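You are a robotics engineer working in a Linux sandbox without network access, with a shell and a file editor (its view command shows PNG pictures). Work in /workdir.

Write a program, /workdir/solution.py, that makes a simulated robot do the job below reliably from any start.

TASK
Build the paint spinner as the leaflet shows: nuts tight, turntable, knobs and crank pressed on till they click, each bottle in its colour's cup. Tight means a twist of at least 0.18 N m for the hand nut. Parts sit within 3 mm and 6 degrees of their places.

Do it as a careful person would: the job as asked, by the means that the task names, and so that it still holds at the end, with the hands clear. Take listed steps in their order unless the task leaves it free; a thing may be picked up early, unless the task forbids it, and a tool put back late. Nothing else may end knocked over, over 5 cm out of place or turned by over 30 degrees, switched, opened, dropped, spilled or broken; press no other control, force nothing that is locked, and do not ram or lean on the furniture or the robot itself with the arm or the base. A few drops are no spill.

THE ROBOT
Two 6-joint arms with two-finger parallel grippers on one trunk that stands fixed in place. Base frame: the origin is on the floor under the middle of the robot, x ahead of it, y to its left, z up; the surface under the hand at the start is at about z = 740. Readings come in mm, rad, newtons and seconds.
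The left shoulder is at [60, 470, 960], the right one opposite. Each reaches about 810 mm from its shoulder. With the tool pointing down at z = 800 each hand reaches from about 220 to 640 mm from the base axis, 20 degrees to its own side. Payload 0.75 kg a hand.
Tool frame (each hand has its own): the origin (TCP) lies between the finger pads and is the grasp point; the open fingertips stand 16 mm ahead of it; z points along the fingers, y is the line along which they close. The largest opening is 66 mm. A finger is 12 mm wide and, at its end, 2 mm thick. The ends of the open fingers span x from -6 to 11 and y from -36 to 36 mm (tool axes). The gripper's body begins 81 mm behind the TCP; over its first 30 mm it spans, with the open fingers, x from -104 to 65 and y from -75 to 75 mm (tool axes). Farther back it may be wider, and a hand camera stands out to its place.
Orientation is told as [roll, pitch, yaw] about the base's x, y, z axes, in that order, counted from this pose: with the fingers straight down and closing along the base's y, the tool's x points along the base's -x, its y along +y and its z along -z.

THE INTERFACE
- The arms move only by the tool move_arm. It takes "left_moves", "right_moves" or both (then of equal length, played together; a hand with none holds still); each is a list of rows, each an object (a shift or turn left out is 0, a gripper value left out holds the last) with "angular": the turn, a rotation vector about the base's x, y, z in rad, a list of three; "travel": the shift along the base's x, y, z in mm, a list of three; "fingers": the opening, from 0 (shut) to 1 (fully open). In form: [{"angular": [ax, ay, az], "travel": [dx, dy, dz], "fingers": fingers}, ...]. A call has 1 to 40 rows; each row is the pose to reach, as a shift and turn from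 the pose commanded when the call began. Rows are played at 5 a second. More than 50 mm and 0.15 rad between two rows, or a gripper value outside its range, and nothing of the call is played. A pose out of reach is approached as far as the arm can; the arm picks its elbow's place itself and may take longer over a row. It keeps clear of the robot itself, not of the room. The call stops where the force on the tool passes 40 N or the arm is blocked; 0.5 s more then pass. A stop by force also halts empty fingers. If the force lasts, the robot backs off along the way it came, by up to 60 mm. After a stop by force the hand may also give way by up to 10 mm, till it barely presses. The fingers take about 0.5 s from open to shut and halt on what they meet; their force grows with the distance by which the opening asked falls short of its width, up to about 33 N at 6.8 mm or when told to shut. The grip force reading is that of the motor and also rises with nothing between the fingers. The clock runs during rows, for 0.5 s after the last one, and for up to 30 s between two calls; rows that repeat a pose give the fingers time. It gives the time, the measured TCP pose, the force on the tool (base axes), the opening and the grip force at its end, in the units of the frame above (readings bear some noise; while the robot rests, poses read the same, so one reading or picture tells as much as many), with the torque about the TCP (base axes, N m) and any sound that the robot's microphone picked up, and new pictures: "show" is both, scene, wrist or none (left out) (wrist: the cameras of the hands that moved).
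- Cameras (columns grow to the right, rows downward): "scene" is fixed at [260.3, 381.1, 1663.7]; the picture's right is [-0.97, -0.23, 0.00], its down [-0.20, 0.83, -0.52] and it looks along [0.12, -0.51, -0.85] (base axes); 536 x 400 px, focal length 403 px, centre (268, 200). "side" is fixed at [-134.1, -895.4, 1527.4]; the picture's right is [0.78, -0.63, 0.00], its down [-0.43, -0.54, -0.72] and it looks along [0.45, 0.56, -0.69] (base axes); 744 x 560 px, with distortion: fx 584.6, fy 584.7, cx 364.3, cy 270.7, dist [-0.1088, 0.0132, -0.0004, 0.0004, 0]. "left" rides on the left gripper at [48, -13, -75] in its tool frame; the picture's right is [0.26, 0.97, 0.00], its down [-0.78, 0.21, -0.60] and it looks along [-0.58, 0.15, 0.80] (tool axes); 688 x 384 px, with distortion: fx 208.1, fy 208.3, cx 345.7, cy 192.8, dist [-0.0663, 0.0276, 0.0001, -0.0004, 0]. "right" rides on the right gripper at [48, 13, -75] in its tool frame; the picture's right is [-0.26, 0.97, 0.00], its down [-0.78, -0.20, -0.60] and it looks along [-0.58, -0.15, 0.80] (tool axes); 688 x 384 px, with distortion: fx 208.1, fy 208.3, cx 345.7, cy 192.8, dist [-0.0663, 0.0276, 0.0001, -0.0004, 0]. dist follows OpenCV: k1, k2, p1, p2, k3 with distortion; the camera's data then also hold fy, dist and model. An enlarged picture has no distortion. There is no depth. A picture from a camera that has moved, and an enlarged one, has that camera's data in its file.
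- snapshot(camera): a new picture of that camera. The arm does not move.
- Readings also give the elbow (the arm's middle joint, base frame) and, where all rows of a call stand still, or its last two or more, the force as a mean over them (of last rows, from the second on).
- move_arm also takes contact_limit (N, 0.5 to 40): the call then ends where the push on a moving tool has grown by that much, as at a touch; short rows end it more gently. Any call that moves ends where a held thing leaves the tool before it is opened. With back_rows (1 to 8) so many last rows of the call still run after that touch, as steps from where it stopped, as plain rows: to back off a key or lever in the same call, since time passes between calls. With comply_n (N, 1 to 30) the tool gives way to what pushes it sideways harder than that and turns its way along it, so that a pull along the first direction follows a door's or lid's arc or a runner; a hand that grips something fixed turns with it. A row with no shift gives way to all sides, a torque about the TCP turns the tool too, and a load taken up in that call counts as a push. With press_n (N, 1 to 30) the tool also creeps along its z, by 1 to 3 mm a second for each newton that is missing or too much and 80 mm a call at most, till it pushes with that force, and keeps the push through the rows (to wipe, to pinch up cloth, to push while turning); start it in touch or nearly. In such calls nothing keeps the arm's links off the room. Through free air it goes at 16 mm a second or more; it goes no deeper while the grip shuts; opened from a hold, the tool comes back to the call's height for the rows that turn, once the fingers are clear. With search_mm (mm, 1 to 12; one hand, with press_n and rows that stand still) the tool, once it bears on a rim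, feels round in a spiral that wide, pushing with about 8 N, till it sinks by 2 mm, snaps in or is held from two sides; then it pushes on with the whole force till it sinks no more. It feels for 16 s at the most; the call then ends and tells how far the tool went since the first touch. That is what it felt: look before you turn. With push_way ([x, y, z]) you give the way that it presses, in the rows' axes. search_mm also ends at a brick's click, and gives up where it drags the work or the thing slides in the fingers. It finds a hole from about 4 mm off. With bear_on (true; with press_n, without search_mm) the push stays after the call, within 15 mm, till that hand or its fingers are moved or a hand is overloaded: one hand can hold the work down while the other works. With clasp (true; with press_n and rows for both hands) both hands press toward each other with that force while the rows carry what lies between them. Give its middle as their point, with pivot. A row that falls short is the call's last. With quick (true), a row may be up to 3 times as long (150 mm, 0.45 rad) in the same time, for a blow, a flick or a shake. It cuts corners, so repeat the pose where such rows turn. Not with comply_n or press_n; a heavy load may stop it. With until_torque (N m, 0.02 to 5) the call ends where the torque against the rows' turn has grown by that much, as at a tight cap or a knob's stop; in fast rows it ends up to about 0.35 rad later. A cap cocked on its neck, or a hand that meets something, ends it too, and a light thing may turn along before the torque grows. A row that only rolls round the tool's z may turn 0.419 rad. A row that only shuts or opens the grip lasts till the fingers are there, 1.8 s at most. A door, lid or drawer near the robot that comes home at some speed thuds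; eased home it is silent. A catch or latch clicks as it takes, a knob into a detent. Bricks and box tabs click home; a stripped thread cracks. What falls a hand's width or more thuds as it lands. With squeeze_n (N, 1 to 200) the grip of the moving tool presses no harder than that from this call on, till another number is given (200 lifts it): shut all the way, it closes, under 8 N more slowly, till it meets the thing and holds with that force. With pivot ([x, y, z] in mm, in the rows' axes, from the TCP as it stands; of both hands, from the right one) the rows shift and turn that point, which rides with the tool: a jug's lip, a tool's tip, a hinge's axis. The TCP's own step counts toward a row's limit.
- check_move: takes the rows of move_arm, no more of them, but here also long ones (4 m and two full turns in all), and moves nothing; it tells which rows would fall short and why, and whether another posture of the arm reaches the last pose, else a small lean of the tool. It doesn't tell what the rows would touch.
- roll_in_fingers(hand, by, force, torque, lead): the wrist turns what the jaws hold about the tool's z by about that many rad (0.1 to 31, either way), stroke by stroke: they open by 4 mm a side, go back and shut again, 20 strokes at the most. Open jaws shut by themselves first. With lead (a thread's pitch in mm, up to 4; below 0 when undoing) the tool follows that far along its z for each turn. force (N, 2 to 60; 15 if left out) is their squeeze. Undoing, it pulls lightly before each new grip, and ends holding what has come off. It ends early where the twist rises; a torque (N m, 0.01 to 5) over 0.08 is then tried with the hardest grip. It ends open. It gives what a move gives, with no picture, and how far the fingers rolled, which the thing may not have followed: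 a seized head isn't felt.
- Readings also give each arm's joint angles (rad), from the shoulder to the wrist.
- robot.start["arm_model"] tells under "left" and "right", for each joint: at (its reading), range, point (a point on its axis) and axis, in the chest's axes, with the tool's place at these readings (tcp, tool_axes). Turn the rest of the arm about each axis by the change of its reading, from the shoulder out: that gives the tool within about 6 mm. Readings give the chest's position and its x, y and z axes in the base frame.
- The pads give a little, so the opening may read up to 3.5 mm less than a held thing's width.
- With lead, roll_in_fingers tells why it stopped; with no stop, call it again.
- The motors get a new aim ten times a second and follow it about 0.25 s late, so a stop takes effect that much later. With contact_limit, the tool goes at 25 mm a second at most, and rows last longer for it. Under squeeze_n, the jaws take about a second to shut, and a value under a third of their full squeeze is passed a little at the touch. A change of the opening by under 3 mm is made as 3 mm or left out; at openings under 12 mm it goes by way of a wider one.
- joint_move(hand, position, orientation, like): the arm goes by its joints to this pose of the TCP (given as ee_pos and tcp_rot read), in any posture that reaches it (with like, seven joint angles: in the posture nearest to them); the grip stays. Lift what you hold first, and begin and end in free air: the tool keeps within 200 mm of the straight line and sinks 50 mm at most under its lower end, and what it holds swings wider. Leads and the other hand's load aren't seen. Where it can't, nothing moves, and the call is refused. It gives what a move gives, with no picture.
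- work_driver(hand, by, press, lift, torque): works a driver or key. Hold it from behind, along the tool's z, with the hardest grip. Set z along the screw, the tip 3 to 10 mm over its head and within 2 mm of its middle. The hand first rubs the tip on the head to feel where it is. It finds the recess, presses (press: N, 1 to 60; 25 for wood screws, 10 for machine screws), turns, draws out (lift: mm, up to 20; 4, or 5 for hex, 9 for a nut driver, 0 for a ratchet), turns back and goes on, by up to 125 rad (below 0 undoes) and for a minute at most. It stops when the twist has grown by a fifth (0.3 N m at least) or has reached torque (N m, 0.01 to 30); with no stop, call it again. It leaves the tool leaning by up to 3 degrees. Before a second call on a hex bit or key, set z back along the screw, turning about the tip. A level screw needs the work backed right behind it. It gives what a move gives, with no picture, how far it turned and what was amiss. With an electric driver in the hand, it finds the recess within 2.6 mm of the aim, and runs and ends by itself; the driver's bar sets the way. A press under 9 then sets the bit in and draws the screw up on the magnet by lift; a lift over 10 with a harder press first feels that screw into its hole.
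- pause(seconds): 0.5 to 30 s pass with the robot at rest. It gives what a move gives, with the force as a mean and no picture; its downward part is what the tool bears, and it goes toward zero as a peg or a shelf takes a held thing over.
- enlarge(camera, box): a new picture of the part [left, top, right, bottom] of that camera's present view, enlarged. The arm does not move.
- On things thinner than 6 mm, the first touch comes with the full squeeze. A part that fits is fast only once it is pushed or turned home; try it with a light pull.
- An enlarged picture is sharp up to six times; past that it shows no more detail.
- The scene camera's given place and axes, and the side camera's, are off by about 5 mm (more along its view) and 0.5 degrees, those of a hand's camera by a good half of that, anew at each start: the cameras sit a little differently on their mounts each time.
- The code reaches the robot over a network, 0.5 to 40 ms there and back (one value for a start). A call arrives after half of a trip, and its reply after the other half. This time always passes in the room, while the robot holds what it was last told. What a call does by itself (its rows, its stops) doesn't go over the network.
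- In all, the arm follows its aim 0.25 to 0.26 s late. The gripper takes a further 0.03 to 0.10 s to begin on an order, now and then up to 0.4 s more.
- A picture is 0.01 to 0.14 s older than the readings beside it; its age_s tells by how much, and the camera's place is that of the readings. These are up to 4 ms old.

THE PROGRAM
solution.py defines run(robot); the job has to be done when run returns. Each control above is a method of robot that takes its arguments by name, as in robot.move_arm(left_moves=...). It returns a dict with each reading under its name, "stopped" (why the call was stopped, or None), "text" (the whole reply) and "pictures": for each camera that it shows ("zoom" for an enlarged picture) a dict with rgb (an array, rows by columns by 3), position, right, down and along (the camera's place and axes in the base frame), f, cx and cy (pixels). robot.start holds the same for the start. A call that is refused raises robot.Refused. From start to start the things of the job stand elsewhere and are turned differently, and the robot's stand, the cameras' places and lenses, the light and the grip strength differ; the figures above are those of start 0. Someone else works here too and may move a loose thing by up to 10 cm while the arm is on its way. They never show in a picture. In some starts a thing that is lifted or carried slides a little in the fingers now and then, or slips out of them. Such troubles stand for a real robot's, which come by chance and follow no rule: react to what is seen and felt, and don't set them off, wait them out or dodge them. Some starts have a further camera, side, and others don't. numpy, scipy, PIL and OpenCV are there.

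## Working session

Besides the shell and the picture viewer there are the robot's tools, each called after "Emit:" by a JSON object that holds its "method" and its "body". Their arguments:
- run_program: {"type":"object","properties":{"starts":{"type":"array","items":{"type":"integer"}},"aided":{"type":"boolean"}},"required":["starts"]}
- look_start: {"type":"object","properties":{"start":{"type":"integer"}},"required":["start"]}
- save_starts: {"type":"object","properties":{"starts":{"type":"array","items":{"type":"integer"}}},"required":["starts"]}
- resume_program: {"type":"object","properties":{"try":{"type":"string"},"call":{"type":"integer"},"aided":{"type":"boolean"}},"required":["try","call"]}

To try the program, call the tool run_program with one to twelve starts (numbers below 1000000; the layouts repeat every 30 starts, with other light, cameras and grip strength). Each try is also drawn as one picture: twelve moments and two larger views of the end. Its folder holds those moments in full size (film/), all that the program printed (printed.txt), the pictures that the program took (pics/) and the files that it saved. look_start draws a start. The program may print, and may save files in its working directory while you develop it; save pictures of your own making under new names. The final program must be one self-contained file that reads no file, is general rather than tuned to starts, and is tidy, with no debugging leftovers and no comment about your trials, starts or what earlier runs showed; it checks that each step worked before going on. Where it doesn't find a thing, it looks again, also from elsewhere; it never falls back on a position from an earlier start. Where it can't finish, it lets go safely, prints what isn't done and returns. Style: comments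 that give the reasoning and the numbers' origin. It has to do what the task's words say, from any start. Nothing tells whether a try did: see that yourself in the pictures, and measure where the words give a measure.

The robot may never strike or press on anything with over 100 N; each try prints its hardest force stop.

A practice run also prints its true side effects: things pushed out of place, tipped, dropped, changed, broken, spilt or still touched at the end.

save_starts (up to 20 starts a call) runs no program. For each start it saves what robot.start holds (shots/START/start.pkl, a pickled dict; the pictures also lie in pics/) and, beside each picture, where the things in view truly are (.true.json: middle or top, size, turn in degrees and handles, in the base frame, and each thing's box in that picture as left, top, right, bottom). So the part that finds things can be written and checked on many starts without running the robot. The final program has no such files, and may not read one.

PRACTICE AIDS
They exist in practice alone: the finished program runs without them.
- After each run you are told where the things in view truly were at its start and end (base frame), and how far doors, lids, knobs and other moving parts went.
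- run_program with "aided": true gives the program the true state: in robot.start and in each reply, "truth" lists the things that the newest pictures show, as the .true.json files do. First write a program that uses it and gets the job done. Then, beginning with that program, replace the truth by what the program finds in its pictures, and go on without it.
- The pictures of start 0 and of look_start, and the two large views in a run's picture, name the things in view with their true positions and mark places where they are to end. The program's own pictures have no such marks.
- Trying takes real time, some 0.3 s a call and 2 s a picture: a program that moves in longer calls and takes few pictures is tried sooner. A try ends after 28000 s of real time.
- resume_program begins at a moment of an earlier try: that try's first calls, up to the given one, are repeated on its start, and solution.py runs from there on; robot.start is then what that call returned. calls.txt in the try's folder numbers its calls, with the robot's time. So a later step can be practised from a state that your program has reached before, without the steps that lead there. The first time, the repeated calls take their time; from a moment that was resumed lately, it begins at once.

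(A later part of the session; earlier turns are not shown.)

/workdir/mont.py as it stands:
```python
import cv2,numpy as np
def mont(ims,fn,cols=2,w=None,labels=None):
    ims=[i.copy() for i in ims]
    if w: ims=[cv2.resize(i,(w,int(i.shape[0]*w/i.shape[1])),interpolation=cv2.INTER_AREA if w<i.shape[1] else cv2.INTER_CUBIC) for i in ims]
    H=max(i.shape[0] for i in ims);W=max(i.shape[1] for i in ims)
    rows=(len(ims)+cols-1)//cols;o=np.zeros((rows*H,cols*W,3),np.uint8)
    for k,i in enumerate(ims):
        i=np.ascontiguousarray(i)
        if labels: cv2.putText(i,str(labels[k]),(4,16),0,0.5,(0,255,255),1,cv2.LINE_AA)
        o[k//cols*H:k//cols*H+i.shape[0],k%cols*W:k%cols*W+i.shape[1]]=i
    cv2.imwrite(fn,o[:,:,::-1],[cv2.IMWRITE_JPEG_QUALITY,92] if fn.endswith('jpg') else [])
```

```bash
cd /workdir; sed 's/array//g; s/  */ /g' runs/007_start0/out.txt | grep -v '^left\|^chest' | cut -c1-230 | head -130
```

```text
move t 2.8 [370.2 -69. 857.2] err (([ 0.2, -1. , -2.8]), ([-0.5, 0.2, 0.1])) F [-3.9 -3.9 -0.2] w 40.0 0.0 lag [ 3.1 -9.2 -9.8 -0.7 -0.3 -2.2] None None
move t 3.9 [369. -68.1 800.4] err (([-1. , -0.1, 0.4]), ([ 0.1, 0. , -0. ])) F [ 0.7 -0.1 1.5] w 40.0 0.0 lag [ 1.8 -5.9 1.3 4. -8. 4.1] None None
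 settle t 4.7 [370.8 -69.1 798.9] err (([ 0.8, -1.1, -1.1]), ([-0.1, 0.2, 0. ])) F [-1.6 -2.2 0.1] w 40.0 0.0 lag [ 0.1 -9. -9.5 -1.7 -1.4 1.6] None None
 settle t 5.4 [371.2 -69.1 798.3] err (([ 1.2, -1.1, -1.7]), ([ 0. , -0.2, 0.1])) F [ 3. 3.9 -0.9] w 40.0 0.1 lag [ 4.6 -36.5 -3.4 1.1 0.2 8.6] None None
 settle t 6.1 [368.8 -68.4 798.2] err (([-1.2, -0.4, -1.8]), ([ 0.1, 0.3, -0.3])) F [-0.3 -0.9 -1.9] w 40.0 0.2 lag [ 4.5 -37.9 -15.4 -0.3 4.8 6.5] None None
 settle t 6.9 [369.2 -68.5 798.6] err (([-0.8, -0.5, -1.4]), ([-0.2, 0.1, -0. ])) F [ 0.4 -0.5 -2.1] w 40.0 0.0 lag [ 2.9 -39.2 -16.5 0.1 4.4 -1.1] None None
move t 8.0 [370.8 -66.5 779.4] err (([0.8, 1.5, 3.4]), ([ 0.2, -0.3, 0.1])) F [1.2 0.6 1.6] w 40.0 0.0 lag [-0.6 -5.2 -0.8 3.8 -3.2 -2. ] None None
 settle t 8.7 [370. -66.8 776.3] err (([0. , 1.2, 0.3]), ([0.2, 0.1, 0.2])) F [0.7 1.3 1.1] w 40.0 0.1 lag [-0.2 -6.9 2. -1.3 -3.2 4.2] None None
 settle t 9.5 [370.2 -67.2 776.3] err (([0.2, 0.8, 0.3]), ([ 0. , -0. , -0.2])) F [ 0.5 0.6 -0.4] w 40.0 0.1 lag [ -1. -39. 4.7 -1.9 -4.9 5.2] None None
 settle t 10.2 [369.7 -68.6 774.1] err (([-0.3, -0.6, -1.9]), ([-0.1, 0. , -0.2])) F [ 2.3 3.5 -1.7] w 40.0 0.1 lag [ -0. -41.1 0.8 -1.8 -0.6 -1.3] None None
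 settle t 11.0 [370.3 -67.6 777. ] err (([0.3, 0.4, 1. ]), ([-0.2, 0.1, -0.1])) F [-0.8 -1.5 -2. ] w 40.0 0.0 lag [ -0.3 -42.1 -5.9 -2.1 -5. -3.3] None None
grip t 12.9 [371. -67.3 777.1] err None F [ 1.2 1.4 -0.8] w 16.9 12.3 lag [ -0.3 -41.5 -6.8 0.4 -0.7 -2.8] None None
move t 14.1 [369. -68.8 856.7] err (([-1. , -0.8, -3.3]), ([-0.2, 0.2, 0.2])) F [-0.5 0.4 -2.2] w 16.9 11.9 lag [ -0.5 -44.5 -13.2 -1. 2. 0.3] None None
move t 15.9 [ 317.4 -214.6 856.7] err (([2.2, 4.2, 3.7]), ([ 0.2, -0.4, 0.5])) F [ 1.8 2.6 -0.8] w 16.9 12.5 lag [ -5.4 -44.3 15.5 0.6 -8.8 1.1] None None
move t 17.2 [ 313.1 -220.8 837.8] err (([-2.1, -2. , -0.2]), ([ 0. , -0.2, -0.5])) F [ 0.1 -0.3 1.6] w 16.9 12.7 lag [-6. -2.9 1. 3.3 -0.4 -5. ] None None
 settle t 17.9 [ 315.9 -219.3 838.3] err (([ 0.7, -0.5, 0.3]), ([-0.1, -0. , 0.1])) F [-2.8 -1.9 0.1] w 16.9 12.6 lag [-4.6 -3.8 -6.7 6. -1.7 -2.8] None None
 settle t 18.7 [ 315.1 -219. 838. ] err (([-0.1, -0.3, -0. ]), ([ 0.1, 0.2, -0. ])) F [1.2 0.3 1.9] w 16.9 13.0 lag [ 2.2 -3.6 3.8 0.2 -3.8 3.6] None None
move t 21.4 [ 315.6 -218.7 780.4] err (([0.3, 0.1, 1.4]), ([-0.1, -0.1, -0.2])) F [-0.9 0.4 7.9] w 16.6 16.1 lag [ 0.8 -0.2 4.7 3.3 -7.3 -5.8] None None
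move t 24.1 [ 315.1 -217.5 868.9] err (([-0.1, 1.3, 0.9]), ([ 0.5, -0.4, 0.1])) F [ 0.6 -0.6 -2.7] w 29.6 0.1 lag [ -6.9 -33. -11.5 2.2 6.5 -5.8] None None
[{'name': 'spacer', 'centre': [315.0, -220.0, 766.0], 'size': [18.0, 17.0, 34.0], 'yaw': -101.0, 'tilt': 0, 'foot_top_z': [749.0, 783.0]}, {'name': 'spacer', 'centre': [285.0, -424.0, 749.0], 'size': [18.0, 17.0, 34.0], 'yaw': 7.0
move t 26.5 [ 270.9 -499.6 871.5] err (([1.9, 0.4, 1.5]), ([-0.3, -0.4, -0. ])) F [ 2.1 0.5 -0.6] w 44.7 0.2 lag [-13. -30.1 5.6 5.6 6.9 -15.7] None None
move t 27.7 [ 265.7 -500.2 796.5] err (([-3.3, -0.2, -3.5]), ([ 0.2, 0.8, -0.3])) F [ 0. -0.5 1.6] w 44.7 0.1 lag [-7.4 -8.1 2.6 1.4 5.2 -8.8] None None
 settle t 28.4 [ 272.1 -501.2 803.4] err (([ 3.1, -1.2, 3.4]), ([-0.3, -0.7, 0.1])) F [-0.5 0.4 -3.6] w 44.7 0.1 lag [ -0.9 -28.7 -5.6 6.1 4.6 -6.8] None None
 settle t 29.1 [ 268.5 -499.7 799.7] err (([-0.5, 0.3, -0.3]), ([0.1, 0.3, 0.1])) F [1.4 0. 1.6] w 44.7 0.2 lag [-0.7 -6.7 6.4 3.3 -1.4 -4.8] None None
 settle t 29.9 [ 268. -499.3 799.9] err (([-1. , 0.7, -0.1]), ([0.1, 0. , 0.3])) F [ 2.6 -0.5 -1.9] w 44.7 0.1 lag [ -1.2 -29.7 3. -2.2 0.2 3.9] None None
 settle t 30.6 [ 268.2 -500.3 799.9] err (([-0.8, -0.3, -0.1]), ([-0.1, -0. , -0. ])) F [-1.7 1.5 1.3] w 44.7 0.1 lag [ 0. -3.7 -10.2 0.5 6.5 1.3] None None
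move t 32.2 [ 267.3 -500. 763.5] err (([-1.7, -0. , -1. ]), ([0.1, 0.5, 0. ])) F [-0.4 0.8 1.8] w 44.7 0.0 lag [ 0.6 -8.6 2.6 3.3 -2.6 -2.2] None None
 settle t 32.9 [ 269.8 -500. 765. ] err (([0.8, 0. , 0.5]), ([ 0.2, -0.3, -0.4])) F [ 1.5 0.2 -2. ] w 44.7 0.2 lag [ 3.5 -30.7 2.6 -8.5 -0.6 8.8] None None
 settle t 33.6 [ 268.7 -499.9 765. ] err (([-0.3, 0.1, 0.5]), ([ 0.1, 0.2, -0.6])) F [-0.9 0. 1.2] w 44.7 0.0 lag [ 4.6 -5.4 3.7 -6.5 -1.3 5.7] None None
 settle t 34.4 [ 269.3 -499.6 764.8] err (([0.3, 0.4, 0.3]), ([-0.2, -0. , 0.8])) F [1.2 0.9 1.9] w 44.7 0.1 lag [-0.7 -4.4 2.8 3.3 -3.3 -0.7] None None
 settle t 35.1 [ 269.6 -500.1 764.7] err (([ 0.6, -0.1, 0.2]), ([-0.1, -0.2, -0.4])) F [1.1 0.6 2.3] w 44.7 0.0 lag [ -8.4 -3.9 2.8 8.9 -1.3 -12.1] None None
grip t 37.7 [ 269.2 -500.5 764.6] err None F [0.1 0. 1.5] w 0.0 20.7 lag [ -6.2 -3.8 1.6 8.9 -0.2 -10. ] None None
move t 39.1 [ 270. -499.9 860.3] err (([1. , 0.1, 0.3]), ([ 0.4, -0.5, -0.3])) F [-0.3 0.6 -2.8] w 0.0 19.9 lag [ 6.5 -26.3 -11.3 -2.5 6.8 8. ] None None
move t 41.4 [ 313.8 -218.4 847. ] err (([-1.4, 0.4, -1. ]), ([-0.5, 0.2, -0.2])) F [-1.2 -2.4 0.8] w 0.0 20.4 lag [-0.9 -6.5 -8.2 3. -0.1 -8. ] None None
move t 42.6 [ 317.1 -221.2 826.6] err (([ 1.9, -2.4, 0.6]), ([-0.1, 0.2, -0.6])) F [0.4 0.2 1.7] w 0.0 20.9 lag [-3.1 -6.2 7. 2. -8.3 -5.6] None None
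 settle t 43.3 [ 315. -219.8 824.3] err (([-0.3, -1. , -1.7]), ([0. , 0. , 0.2])) F [0.8 0.9 1.4] w 0.0 19.8 lag [ 4.4 -8.1 1.7 -0.4 -1. 0.3] None None
 settle t 44.1 [ 314.8 -219.5 824.4] err (([-0.4, -0.8, -1.6]), ([-0.1, -0. , 0.2])) F [ 0.5 -0.4 -1.7] w 0.0 20.3 lag [ 4.1 -32. -14.3 1.6 7.3 6.9] None None
 settle t 44.8 [ 315.2 -218.1 825.4] err (([-0.1, 0.6, -0.6]), ([ 0.1, -0.1, -0.2])) F [ 0.2 -0.3 -2.4] w 0.0 20.5 lag [ 3. -32.9 -14.7 2.3 11.3 2.3] None None
 settle t 45.5 [ 315. -218.6 826.5] err (([-0.2, 0.2, 0.5]), ([-0.3, 0.2, -0.1])) F [ 0.4 -1. -2.7] w 0.0 20.4 lag [ -5. -34.4 -9.1 2.1 0.3 -6.7] None None
move t 46.5 [ 315.6 -219.5 823.7] err (([ 0.3, -0.8, 1.7]), ([ 0.1, -0. , -0.1])) F [0.4 1. 0.7] w 0.0 20.9 lag [-2.3 -2.8 3.3 2.7 -7.9 -4. ] None None
move t 47.3 [ 314.5 -219.5 820.7] err (([-0.8, -0.7, 0.7]), ([ 0. , -0. , -0.2])) F [0. 0.2 2. ] w 0.0 20.3 lag [ 4.9 1. -0.9 0.6 -6.9 0.5] None None
move t 48.0 [ 314.3 -219.1 818. ] err (([-0.9, -0.3, -0. ]), ([-0.1, -0.1, 0.3])) F [-4.2 -5.9 7.4] w 0.0 20.3 lag [ 2.6 1.9 -16.3 3.6 -5.6 -4.8] None None
move t 48.7 [ 316. -217.7 818. ] err (([0.8, 1. , 2. ]), ([ 0.1, -0.1, -0.1])) F [-5. -4.6 7.7] w 0.0 20.1 lag [ -4. 4.3 -11.4 4.2 -10.5 -3.1] None None
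move t 49.7 [ 316.5 -217.4 818. ] err (([1.3, 1.3, 4. ]), ([ 0.2, -0.3, -0.2])) F [-2.2 -2.5 21.2] w 0.0 20.5 lag [ -4.4 11.3 6.6 5.3 -16.8 -11.5] None None
move t 50.6 [ 316.7 -217.2 817.8] err (([1.4, 1.5, 5.8]), ([ 0.5, -0.4, -0.2])) F [-6.6 -4.8 32.3] w 0.0 19.9 lag [ -3.4 23.2 9. 2.3 -21.3 -11.3] None None
[{'name': 'hand nut', 'centre': [400.0, 73.0, 753.0], 'size': [26.0, 26.0, 15.0], 'yaw': -21.0, 'tilt': 0, 'foot_top_z': [746.0, 761.0]}, {'name': 'hand nut', 'centre': [248.0, -478.0, 753.0], 'size': [26.0, 26.0, 15.0], 'yaw': -1
t: 52.8
right_ee_pos: [311.8, -220.7, 818.8]
right_tcp_rot: [-0.021, 0.012, 0.796]
right_force: [0.9, 1.5, -1.2]
right_mean force: [0.8, 1.31, 3.23]
right_moment: [0.05, -0.1, 0.02]
right_grip_width: 0.0
right_finger_force: 20.6
right_joint angles: [0.792, 0.293, 0.0, 2.059, -0.028, 0.801, 0.014]
right_elbow: [161.0, -368.1, 1230.1]
fingers rolled: 0.0
strokes: 0
stopped: the jaws are shut, and hold nothing
rolled t 52.8 [ 311.4 -222. 818.1] err None F [0.8 1.3 3.2] w 0.0 20.6 lag [ 0.5 1.5 -0.6 1.7 -13.5 -7.7] the jaws are shut, and hold nothing None
[{'name': 'hand nut', 'centre': [400.0, 73.0, 753.0], 'size': [26.0, 26.0, 15.0], 'yaw': -21.0, 'tilt': 0, 'foot_top_z': [746.0, 761.0]}, {'name': 'hand nut', 'centre': [248.0, -478.0, 753.0], 'size': [26.0, 26.0, 15.0], 'yaw': -1
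t: 54.9
right_ee_pos: [311.8, -220.7, 818.8]
right_tcp_rot: [-0.021, 0.012, 0.796]
right_force: [0.5, 1.3, 0.0]
right_mean force: [1.2, 1.52, -0.8]
right_moment: [0.08, -0.08, 0.03]
right_grip_width: 0.0
right_finger_force: 20.0
right_joint angles: [0.792, 0.293, 0.0, 2.059, -0.028, 0.801, 0.014]
right_elbow: [161.0, -368.1, 1230.1]
fingers rolled: 0.0
strokes: 0
stopped: the jaws are shut, and hold nothing
rolled t 54.9 [ 311.4 -222. 818.1] err None F [ 1.2 1.5 -0.8] w 0.0 20.0 lag [ 0.5 1.5 -0.6 1.7 -13.5 -7.7] the jaws are shut, and hold nothing None
[{'name': 'hand nut', 'centre': [400.0, 73.0, 753.0], 'size': [26.0, 26.0, 15.0], 'yaw': -21.0, 'tilt': 0, 'foot_top_z': [746.0, 761.0]}, {'name': 'hand nut', 'centre': [248.0, -478.0, 753.0], 'size': [26.0, 26.0, 15.0], 'yaw': -1
move t 56.1 [ 314.8 -220.1 879.8] err (([-0.5, -1.3, 1.8]), ([-0.2, 0.3, -0.1])) F [-0.2 0.3 -2.1] w 0.0 20.5 lag [ 7.1 -12.9 -7.2 -1.3 -19.2 -2.2] None None
shut t 56.9 [ 314.9 -220.1 879.9] err None F [ 0.3 -0.2 -2.9] w 0.0 19.9 lag [ 7.3 -12.9 -6.8 -1.3 -19.6 -2. ] None None
move t 58.2 [ 359. -308.3 876. ] err (([ 1. , -1.2, -2. ]), ([ 0. , -0.2, 0.2])) F [4.1 1.5 0.3] w 0.0 20.7 lag [ 2.4 -15.6 5.8 0.4 -20. -2.4] None None
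move t 59.5 [ 354.3 -305.3 768.2] err (([-3.7, 1.8, 0.2]), ([-0.1, 0.3, 0.1])) F [ 0.7 -0.3 2.2] w 0.0 20.3 lag [ 0.6 24. 0.8 -0.5 -23.8 -4.9] None None
 settle t 60.4 [ 359.5 -307.4 768.8] err (([ 1.5, -0.3, 0.8]), ([ 0.1, -0.1, 0. ])) F [-2.1 -1.4 0.3] w 0.0 20.1 lag [ 2.7 25. -11.3 -2.4 -24.1 -1.4] None None
 settle t 61.1 [ 356.9 -307.5 767. ] err (([-1.1, -0.4, -1. ]), ([-0.1, -0.1, -0.3])) F [0.7 0. 1.1] w 0.0 20.1 lag [ 1.2 24. -2.5 2.7 -18.6 -12.4] None None
 settle t 61.9 [ 357.7 -306.3 769.6] err (([-0.3, 0.8, 1.6]), ([ 0.1, -0.2, -0.2])) F [-0.5 -0.3 -2.6] w 0.0 19.9 lag [ -2.2 -6.8 -15.7 2.3 -18.4 -14.7] None None
 settle t 62.6 [ 357.8 -306.6 767.6] err (([-0.2, 0.5, -0.4]), ([-0. , -0.1, 0.3])) F [-2.2 -1.5 -0.1] w 0.0 20.3 lag [ -3.7 24.2 -15.8 1.6 -15.8 -11.5] None None
down 18 t 63.3 [ 359.1 -306.9 765.5] err None F [-2.1 -0.5 1.5] w 0.0 20.3 lag [ -1.3 22.3 -14.8 0.9 -17.6 -2.9] None None
down 17 t 64.1 [ 357.6 -307.9 764.1] err None F [2.2 0.1 4.4] w 0.0 20.5 lag [ 2.7 24.3 -8.2 -0.8 -7.9 -2.8] None None
down 16 t 64.8 [ 357.8 -308. 764. ] err None F [-5.3 -2.7 5. ] w 0.0 20.7 lag [ 1.8 25.8 -18.8 2.8 -13.8 -6.7] None None
down 15 t 65.5 [ 357.8 -307.9 764. ] err None F [-6.3 -3.2 10.5] w 0.0 19.9 lag [ 1.8 28. -17.2 4.6 -16.6 -6.6] None None
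down 14 t 66.3 [ 358. -307.9 763.9] err None F [-11.3 -8.4 19.7] w 0.0 20.8 lag [ 2.1 30.3 -16.5 4.6 -28.9 -6.3] None None
down 13 t 67.0 [ 358. -307.9 763.9] err None F [-11.9 -6.8 18.4] w 0.0 21.1 lag [ 2.1 33.2 -16.5 4.6 -31.8 -6.3] None None
down 12 t 67.8 [ 358. -308. 763.9] err None F [-11.1 -6. 20.9] w 0.0 21.1 lag [ 2.4 36.2 -16.7 4.6 -34.6 -6. ] None None
down 11 t 68.5 [ 358. -308. 763.9] err None F [-11.4 -7.1 23.4] w 0.0 19.9 lag [ 2.4 39.2 -16.7 4.6 -37.6 -6. ] None None
push 5 t 69.6 [ 358.2 -307.9 764.1] err None F [-8.1 -6.3 34.6] w 0.0 0.7 lag [ -1.3 8.4 -9.2 2.2 -19.7 -10.3] stopped in row 3 (right hand): the force on the tool passed its limit at 42 N (the readings are from after the stop); t
 dq [ -4.2 -40.1 17.4 0.9 35.7 -2.4] [-0.12, 0.1, -0.01]
push 10 t 70.6 [ 358.3 -308. 764. ] err None F [ 2.5 0.1 39.8] w 0.0 0.0 lag [ -1.3 8.4 -9.2 2.2 -19.7 -10.3] stopped in row 3 (right hand): the force on the tool passed its limit at 48 N (the readings are from after the stop); th
 dq [ -3.2 -40.8 19.4 -3. 31.4 4. ] [-0.05, 0.08, -0.02]
push 15 t 71.7 [ 358.2 -308. 764. ] err None F [-3. -0.6 7.2] w 0.0 0.1 lag [ -1.3 8.4 -9.2 2.2 -19.7 -10.3] stopped in row 3 (right hand): the force on the tool passed its limit at 50 N (the readings are from after the stop); the
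 dq [ -1.3 -42. 21.4 -8.7 28.8 10.7] [0.01, 0.04, -0.01]
push 20 t 72.9 [ 358.2 -308. 764. ] err None F [-3.9 -1.7 8. ] w 0.0 0.0 lag [ -1.3 8.4 -9.2 2.2 -19.7 -10.3] stopped in row 3 (right hand): the force on the tool passed its limit at 50 N (the readings are from after the stop); th
 dq [ -3.6 -42.8 22.9 -1.3 25.9 2.2] [-0.02, 0.04, 0.01]
push 25 t 74.0 [ 358.1 -307.9 764. ] err None F [-1. -0.5 5.8] w 0.0 0.4 lag [ -1.3 8.4 -9.2 2.2 -19.7 -10.3] stopped in row 3 (right hand): the force on the tool passed its limit at 50 N (the readings are from after the stop); th
 dq [ -3.3 -43.6 24.7 -1.4 23. 0.6] [-0.05, 0.08, 0.04]
push 30 t 75.1 [ 358.2 -308. 764. ] err None F [-1.8 -0.2 6. ] w 0.0 0.7 lag [ -1.3 8.4 -9.2 2.2 -19.7 -10.3] stopped in row 3 (right hand): the force on the tool passed its limit at 60 N (the readings are from after the stop); th
 dq [ -3.5 -44.1 25.6 -1.5 21.5 2.5] [0.04, 0.0, -0.04]
push 0 t 76.3 [ 358.5 -307.9 763.8] err None F [-11.5 -8.6 24.7] w 0.0 0.8 lag [ 2.6 39.7 -17.7 4.8 -33. -6. ] None None
 dq [ -2.6 -39.7 17.7 -4.8 33. 6. ] [-0.18, 0.26, -0.03]
move t 77.7 [ 357.1 -306. 846.7] err (([-0.9, 1.1, -1.3]), ([-0.2, 0. , 0.3])) F [ 0. 0.9 -1.8] w 50.2 0.1 lag [ -5.8 -10.9 -16.4 7.5 -14.8 -12.4] None None
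move t 80.0 [ 449.9 -367.1 845. ] err (([ 0.7, -0.3, -3. ]), ([ 0.3, 0.6, -0. ])) F [-3.3 0.2 0. ] w 50.2 0.0 lag [ -4.7 9. -8.6 -1.5 -19.4 -3.1] None None
move t 81.0 [ 447.9 -368.4 797.9] err (([-1.2, -1.5, -0.1]), ([ 0.1, 0.2, -0.4])) F [-0.4 -0.5 1.3] w 50.2 0.1 lag [ 2.4 11.7 -0.2 -5.3 -26. -3.2] None None
 settle t 81.7 [ 449.2 -367.9 797.4] err (([ 0.1, -1. , -0.6]), ([-0.2, -0.2, -0. ])) F [-3.1 -1.3 1.2] w 50.2 0.0 lag [ 2.4 12. -14.1 0.4 -20.2 -6.8] None None
 settle t 82.4 [ 448.8 -367. 797.5] err (([-0.3, -0.2, -0.5]), ([0.1, 0. , 0.1])) F [-3.2 -0.2 0.9] w 50.2 0.1 lag [ 3.5 11.4 -15. -0.3 -14.8 -2.2] None None
 settle t 83.2 [ 448.5 -366.9 797.6] err (([-0.6, -0.1, -0.4]), ([ 0.1, 0.1, -0. ])) F [-1.1 -0.9 -2.1] w 50.2 0.0 lag [ 3.8 -18.2 -15.9 -4.4 -15.1 0.8] None None
 settle t 83.9 [ 449.8 -366.6 798.2] err (([0.7, 0.3, 0.2]), ([ 0.1, -0.1, -0. ])) F [-1.5 -0.5 -1.7] w 50.2 0.1 lag [ 4. -18.4 -13.8 -5.7 -14.4 1.9] None None
move t 85.3 [ 448.3 -367.3 767. ] err (([-0.9, -0.5, -1. ]), ([ 0., -0., -0.])) F [-0.3 -0.6 1.3] w 50.2 0.0 lag [ 4.5 11.3 -6.5 -6.1 -16.1 3. ] None None
 settle t 86.0 [ 449.4 -366.8 768.3] err (([0.2, 0.1, 0.3]), ([0. , 0.1, 0. ])) F [-3.1 -1. 1.5] w 50.2 0.1 lag [ 4.2 10.6 -12.5 -7. -17. 3.9] None None
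cup t 87.0 [ 449.5 -366.9 768.4] err None F [-3.1 -1.4 1.1] w 29.9 33.3 lag [ 4.5 10.1 -11. -6.9 -19.5 3.1] None None
move t 89.4 [ 419.1 -411.6 765.6] err (([-0.1, 10.3, -2.4]), ([ 0.7, 0.1, -1.4])) F [ 4.7 12.1 -6.3] w 30.7 33.0 lag [-22.8 -27.8 1.3 -28.4 -15.2 -28.6] None None
move t 91.4 [ 420.4 -427.2 872. ] err (([ 1.3, -5.3, 4. ]), ([-0.8, -0.3, 0.9])) F [-0.3 -0.3 -2.2] w 49.7 0.1 lag [ 0.9 -18.7 -4. -4.5 -23. 0.4] None None
[{'name': 'spinner base', 'centre': [413.0, -333.0, 771.0], 'size': [310.0, 170.0, 63.0], 'yaw': -33.0, 'tilt': 0, 'foot_top_z': [740.0, 803.0]}]
```

```bash
cd /workdir; python3 - <<'E'
from mont import *
n='s0 s1 s2 s3 n0 n1 n2 n3 n4 f5 f30 c1'.split()
mont([cv2.imread(f'runs/007_start0/{k}.png')[:,:,::-1] for k in n],'v/a.jpg',3,480,n)
E
```

```text
(no output)
```

View /workdir/v/a.jpg

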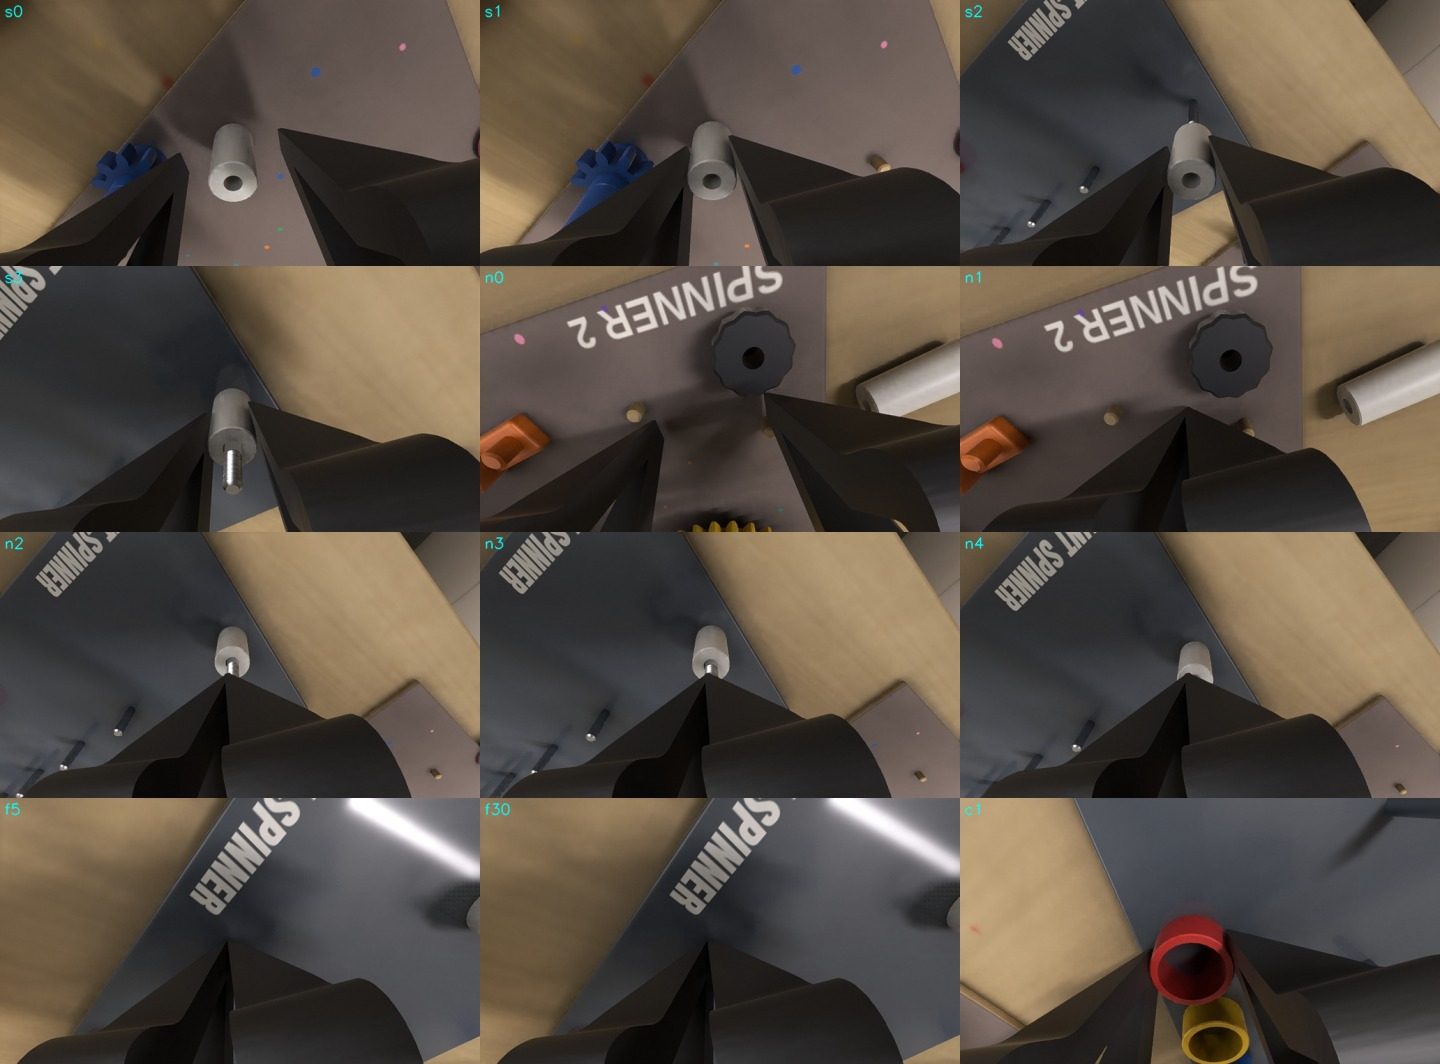

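```bash
cd /workdir && ls && wc -l src/* exp/*.py && cat src/a_geom.py src/b_shape.py
```

```text
exp
mont.py
pics
runs
shots
solution.py
src
start0
tr.py
v
   93 src/a_geom.py
  118 src/b_shape.py
  180 src/c_arm.py
   27 exp/e1.py
   16 exp/e2.py
   45 exp/e3.py
   14 exp/g1.py
   28 exp/g2.py
   11 exp/g3.py
   23 exp/g4.py
   32 exp/g5.py
    8 exp/g5f.py
   31 exp/g6.py
   18 exp/g7.py
   13 exp/g8.py
   84 exp/geo.py
   64 exp/k0.py
  805 total
import numpy as np
import cv2
from scipy.spatial.transform import Rotation


# ---------------------------------------------------------------------------------------------
# Poses are 4 x 4 matrices in mm. A twist is (turn in rad, shift in mm).
# ---------------------------------------------------------------------------------------------

UPWARD = np.array([0.0, 0.0, 1.0])


def rx(a):
    c, s = np.cos(a), np.sin(a)
    return np.array([[1, 0, 0], [0, c, -s], [0, s, c]])


def ry(a):
    c, s = np.cos(a), np.sin(a)
    return np.array([[c, 0, s], [0, 1, 0], [-s, 0, c]])


def rz(a):
    c, s = np.cos(a), np.sin(a)
    return np.array([[c, -s, 0], [s, c, 0], [0, 0, 1]])


def rot(vector):
    return cv2.Rodrigues(np.array(vector, float))[0]


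def rotvec(R):
    return Rotation.from_matrix(R[:3, :3]).as_rotvec()


def pose(R=None, p=(0, 0, 0)):
    M = np.eye(4)
    if R is not None:
        M[:3, :3] = R
    M[:3, 3] = p
    return M


def shift(x=0.0, y=0.0, z=0.0):
    return pose(None, (x, y, z))


def inv(M):
    return pose(M[:3, :3].T, -M[:3, :3].T @ M[:3, 3])


def apply(M, X):
    return np.asarray(X) @ M[:3, :3].T + M[:3, 3]


def from_twist(d):
    return pose(rot(d[:3]), d[3:])


def to_twist(M):
    return np.r_[rotvec(M), M[:3, 3]]


def adjoint(M):
    """Turns a small twist given in the frame M into the same motion in the parent frame."""
    R, (x, y, z) = M[:3, :3], M[:3, 3]
    A = np.zeros((6, 6))
    A[:3, :3] = A[3:, 3:] = R
    A[3:, :3] = np.array([[0, -z, y], [z, 0, -x], [-y, x, 0]]) @ R
    return A


def unit(v):
    v = np.asarray(v, float)
    return v / np.maximum(np.linalg.norm(v, axis=-1, keepdims=True), 1e-12)


def wrap(a, period=2 * np.pi):
    return (a + period / 2) % period - period / 2


def heading(v):
    return np.arctan2(v[1], v[0])


def swing(a, b):
    """The smallest turn that takes the direction a to b."""
    axis = np.cross(a, b)
    return rot(unit(axis) * np.arctan2(np.linalg.norm(axis), np.dot(a, b)))


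def tilt_of(M):
    return np.arccos(np.clip(M[2, 2], -1, 1))


# ---------------------------------------------------------------------------------------------
# Shapes: turned solids, blocks and toothed discs, with their edges as a camera sees them.
# ---------------------------------------------------------------------------------------------

class Shape:
    def __init__(self):
        self.cones = np.zeros((0, 6))       # x, y, r0, z0, r1, z1: the surfaces that hide things
        self.boxes = np.zeros((0, 6))       # low corner, high corner
        self.lathes, self.lines = [], []

    def lathe(self, profile, colour, at=(0, 0), skip=(), hides=True):
        """A turned solid. The profile's (r, z) points run outward, upward and back inward;
        skip lists the points at which the picture shows no edge."""
        P = np.array(profile, float)
        step = unit(np.diff(P, axis=0))
        self.lathes.append((np.array(at, float), P, np.c_[step[:, 1], -step[:, 0]], colour, set(skip)))
        if hides:
            self.cones = np.r_[self.cones, np.c_[np.tile(at, (len(P) - 1, 1)), P[:-1], P[1:]]]
        return self

    def prism(self, outline, z0, z1, colour, uprights=True):
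        """The edges of a flat part, from its anticlockwise outline."""
        A = np.array(outline, float)
        B = np.roll(A, -1, 0)
        side = np.c_[unit(B - A)[:, ::-1] * (1, -1), np.zeros(len(A))]
        up = np.tile(UPWARD, (len(A), 1))
        level = lambda P, z: np.c_[P, np.full(len(P), z)]
        self.lines.append((level(A, z1), level(B, z1), side, up, colour))
        self.lines.append((level(A, z0), level(B, z0), side, -up, colour))
        if uprights:
            self.lines.append((level(A, z0), level(A, z1), side, np.roll(side, 1, 0), colour))
        return self

    def block(self, low, high, colour):
        (x0, y0, z0), (x1, y1, z1) = low, high
        self.boxes = np.r_[self.boxes, [[*low, *high]]]
        return self.prism([(x0, y0), (x1, y0), (x1, y1), (x0, y1)], z0, z1, colour)

    def teeth(self, count, flank, z0, z1, colour):
        """A toothed disc; flank lists (radius, half width of a tooth) from root to tip."""
        half = [(r, np.arcsin(w / r)) for r, w in flank]
        tooth = [(r, -a) for r, a in half] + half[::-1]
        outline = [(r * np.cos(a + k), r * np.sin(a + k))
                   for k in np.arange(count) * 2 * np.pi / count for r, a in tooth]
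        r = flank[0][0] - 0.2
        self.cones = np.r_[self.cones, [[0, 0, 0, z0, r, z0], [0, 0, r, z0, r, z1], [0, 0, r, z1, 0, z1]]]
        return self.prism(outline, z0, z1, colour, uprights=False)

    def edges(self, eye, spacing):
        """Points on the creases and outlines that face the eye (given in the shape's frame).
        Returns their places, directions, outward normals (zero for a crease) and colours."""
        out = []
        for at, P, N, colour, skip in self.lathes:
            e = eye - np.r_[at, 0]
            for i, (r, z) in enumerate(P):
                if r < 0.5 or i in skip:
                    continue
                na, nb = N[max(i - 1, 0)], N[min(i, len(N) - 1)]
                count = int(np.clip(2 * np.pi * r / spacing, 10, 120))
                a = (np.arange(count) + 0.5) * 2 * np.pi / count
                c, s = np.cos(a), np.sin(a)
                X = np.c_[r * c, r * s, np.full(count, z)]
                Na, Nb = (np.c_[n[0] * c, n[0] * s, np.full(count, n[1])] for n in (na, nb))
                fa, fb = ((e - X) * Na).sum(1) > 0, ((e - X) * Nb).sum(1) > 0
                keep = (fa | fb) if na @ nb < 0.75 or i in (0, len(P) - 1) else (fa != fb)
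                out.append(((X + np.r_[at, 0])[keep], np.c_[-s, c, 0 * c][keep],
                            ((Na + Nb) * (fa != fb)[:, None])[keep], colour))
            for a, b, (nr, nz) in zip(P[:-1], P[1:], N):
                cos = (nr * a[0] + nz * (a[1] - e[2])) / (nr * np.hypot(e[0], e[1]) + 1e-9)
                if nr < 0.05 or abs(cos) >= 1:
                    continue
                count = max(1, int(round(np.linalg.norm(b - a) / spacing)))
                r, z = (a + np.outer((np.arange(count) + 0.5) / count, b - a)).T
                for turn in heading(e) + np.array([-1, 1]) * np.arccos(cos):
                    c, s = np.cos(turn), np.sin(turn)
                    along = unit([(b - a)[0] * c, (b - a)[0] * s, (b - a)[1]])
                    out.append((np.c_[r * c + at[0], r * s + at[1], z], np.tile(along, (count, 1)),
                                np.tile([nr * c, nr * s, nz], (count, 1)), colour))
        for A, B, Na, Nb, colour in self.lines:
            fa, fb = ((eye - A) * Na).sum(1) > 0, ((eye - A) * Nb).sum(1) > 0
            count = np.clip(np.round(np.linalg.norm(B - A, axis=1) / spacing), 1, 45).astype(int) * (fa | fb)
            k = np.repeat(np.arange(len(A)), count)
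            share = (np.arange(len(k)) - np.repeat(np.cumsum(count) - count, count) + 0.5) / count[k]
            out.append((A[k] + (B - A)[k] * share[:, None], unit(B - A)[k],
                        ((Na + Nb) * (fa != fb)[:, None])[k], colour))
        return (*(np.concatenate([o[k] for o in out]) for k in range(3)),
                np.concatenate([np.full(len(o[0]), o[3]) for o in out]))

    def hit(self, eye, rays):
        """The least t at which eye + t * ray meets the shape; inf where it doesn't."""
        best = np.full(len(rays), np.inf)
        dx, dy, dz = (np.where(abs(rays[:, k:k + 1]) < 1e-9, 1e-9, rays[:, k:k + 1]) for k in range(3))
        with np.errstate(all="ignore"):
            x, y, r0, z0, r1, z1 = self.cones.T
            flat = abs(z1 - z0) < 1e-6
            ex, ey = eye[0] - x, eye[1] - y
            if flat.any():
                t = (z0[flat] - eye[2]) / dz
                r = np.hypot(ex[flat] + t * dx, ey[flat] + t * dy)
                good = (t > 0) & ((r - r0[flat]) * (r - r1[flat]) <= 0)
                best = np.where(good, t, np.inf).min(1)
            if (~flat).any():
                ex, ey, r0, z0, r1, z1 = (v[~flat] for v in (ex, ey, r0, z0, r1, z1))
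                k = (r1 - r0) / (z1 - z0)
                r = r0 + k * (eye[2] - z0)
                a = dx * dx + dy * dy - (k * dz) ** 2
                b = ex * dx + ey * dy - r * k * dz
                root = np.sqrt(b * b - a * (ex * ex + ey * ey - r * r))
                for t in ((-b - root) / a, (-b + root) / a):
                    z = eye[2] + t * dz
                    best = np.minimum(best, np.where((t > 0) & ((z - z0) * (z - z1) <= 0), t, np.inf).min(1))
            for box in self.boxes:
                ta, tb = (box[:3] - eye) / np.c_[dx, dy, dz], (box[3:] - eye) / np.c_[dx, dy, dz]
                near, far = np.minimum(ta, tb).max(1), np.maximum(ta, tb).min(1)
                best = np.minimum(best, np.where((near <= far) & (near > 0), near, np.inf))
        return best
```

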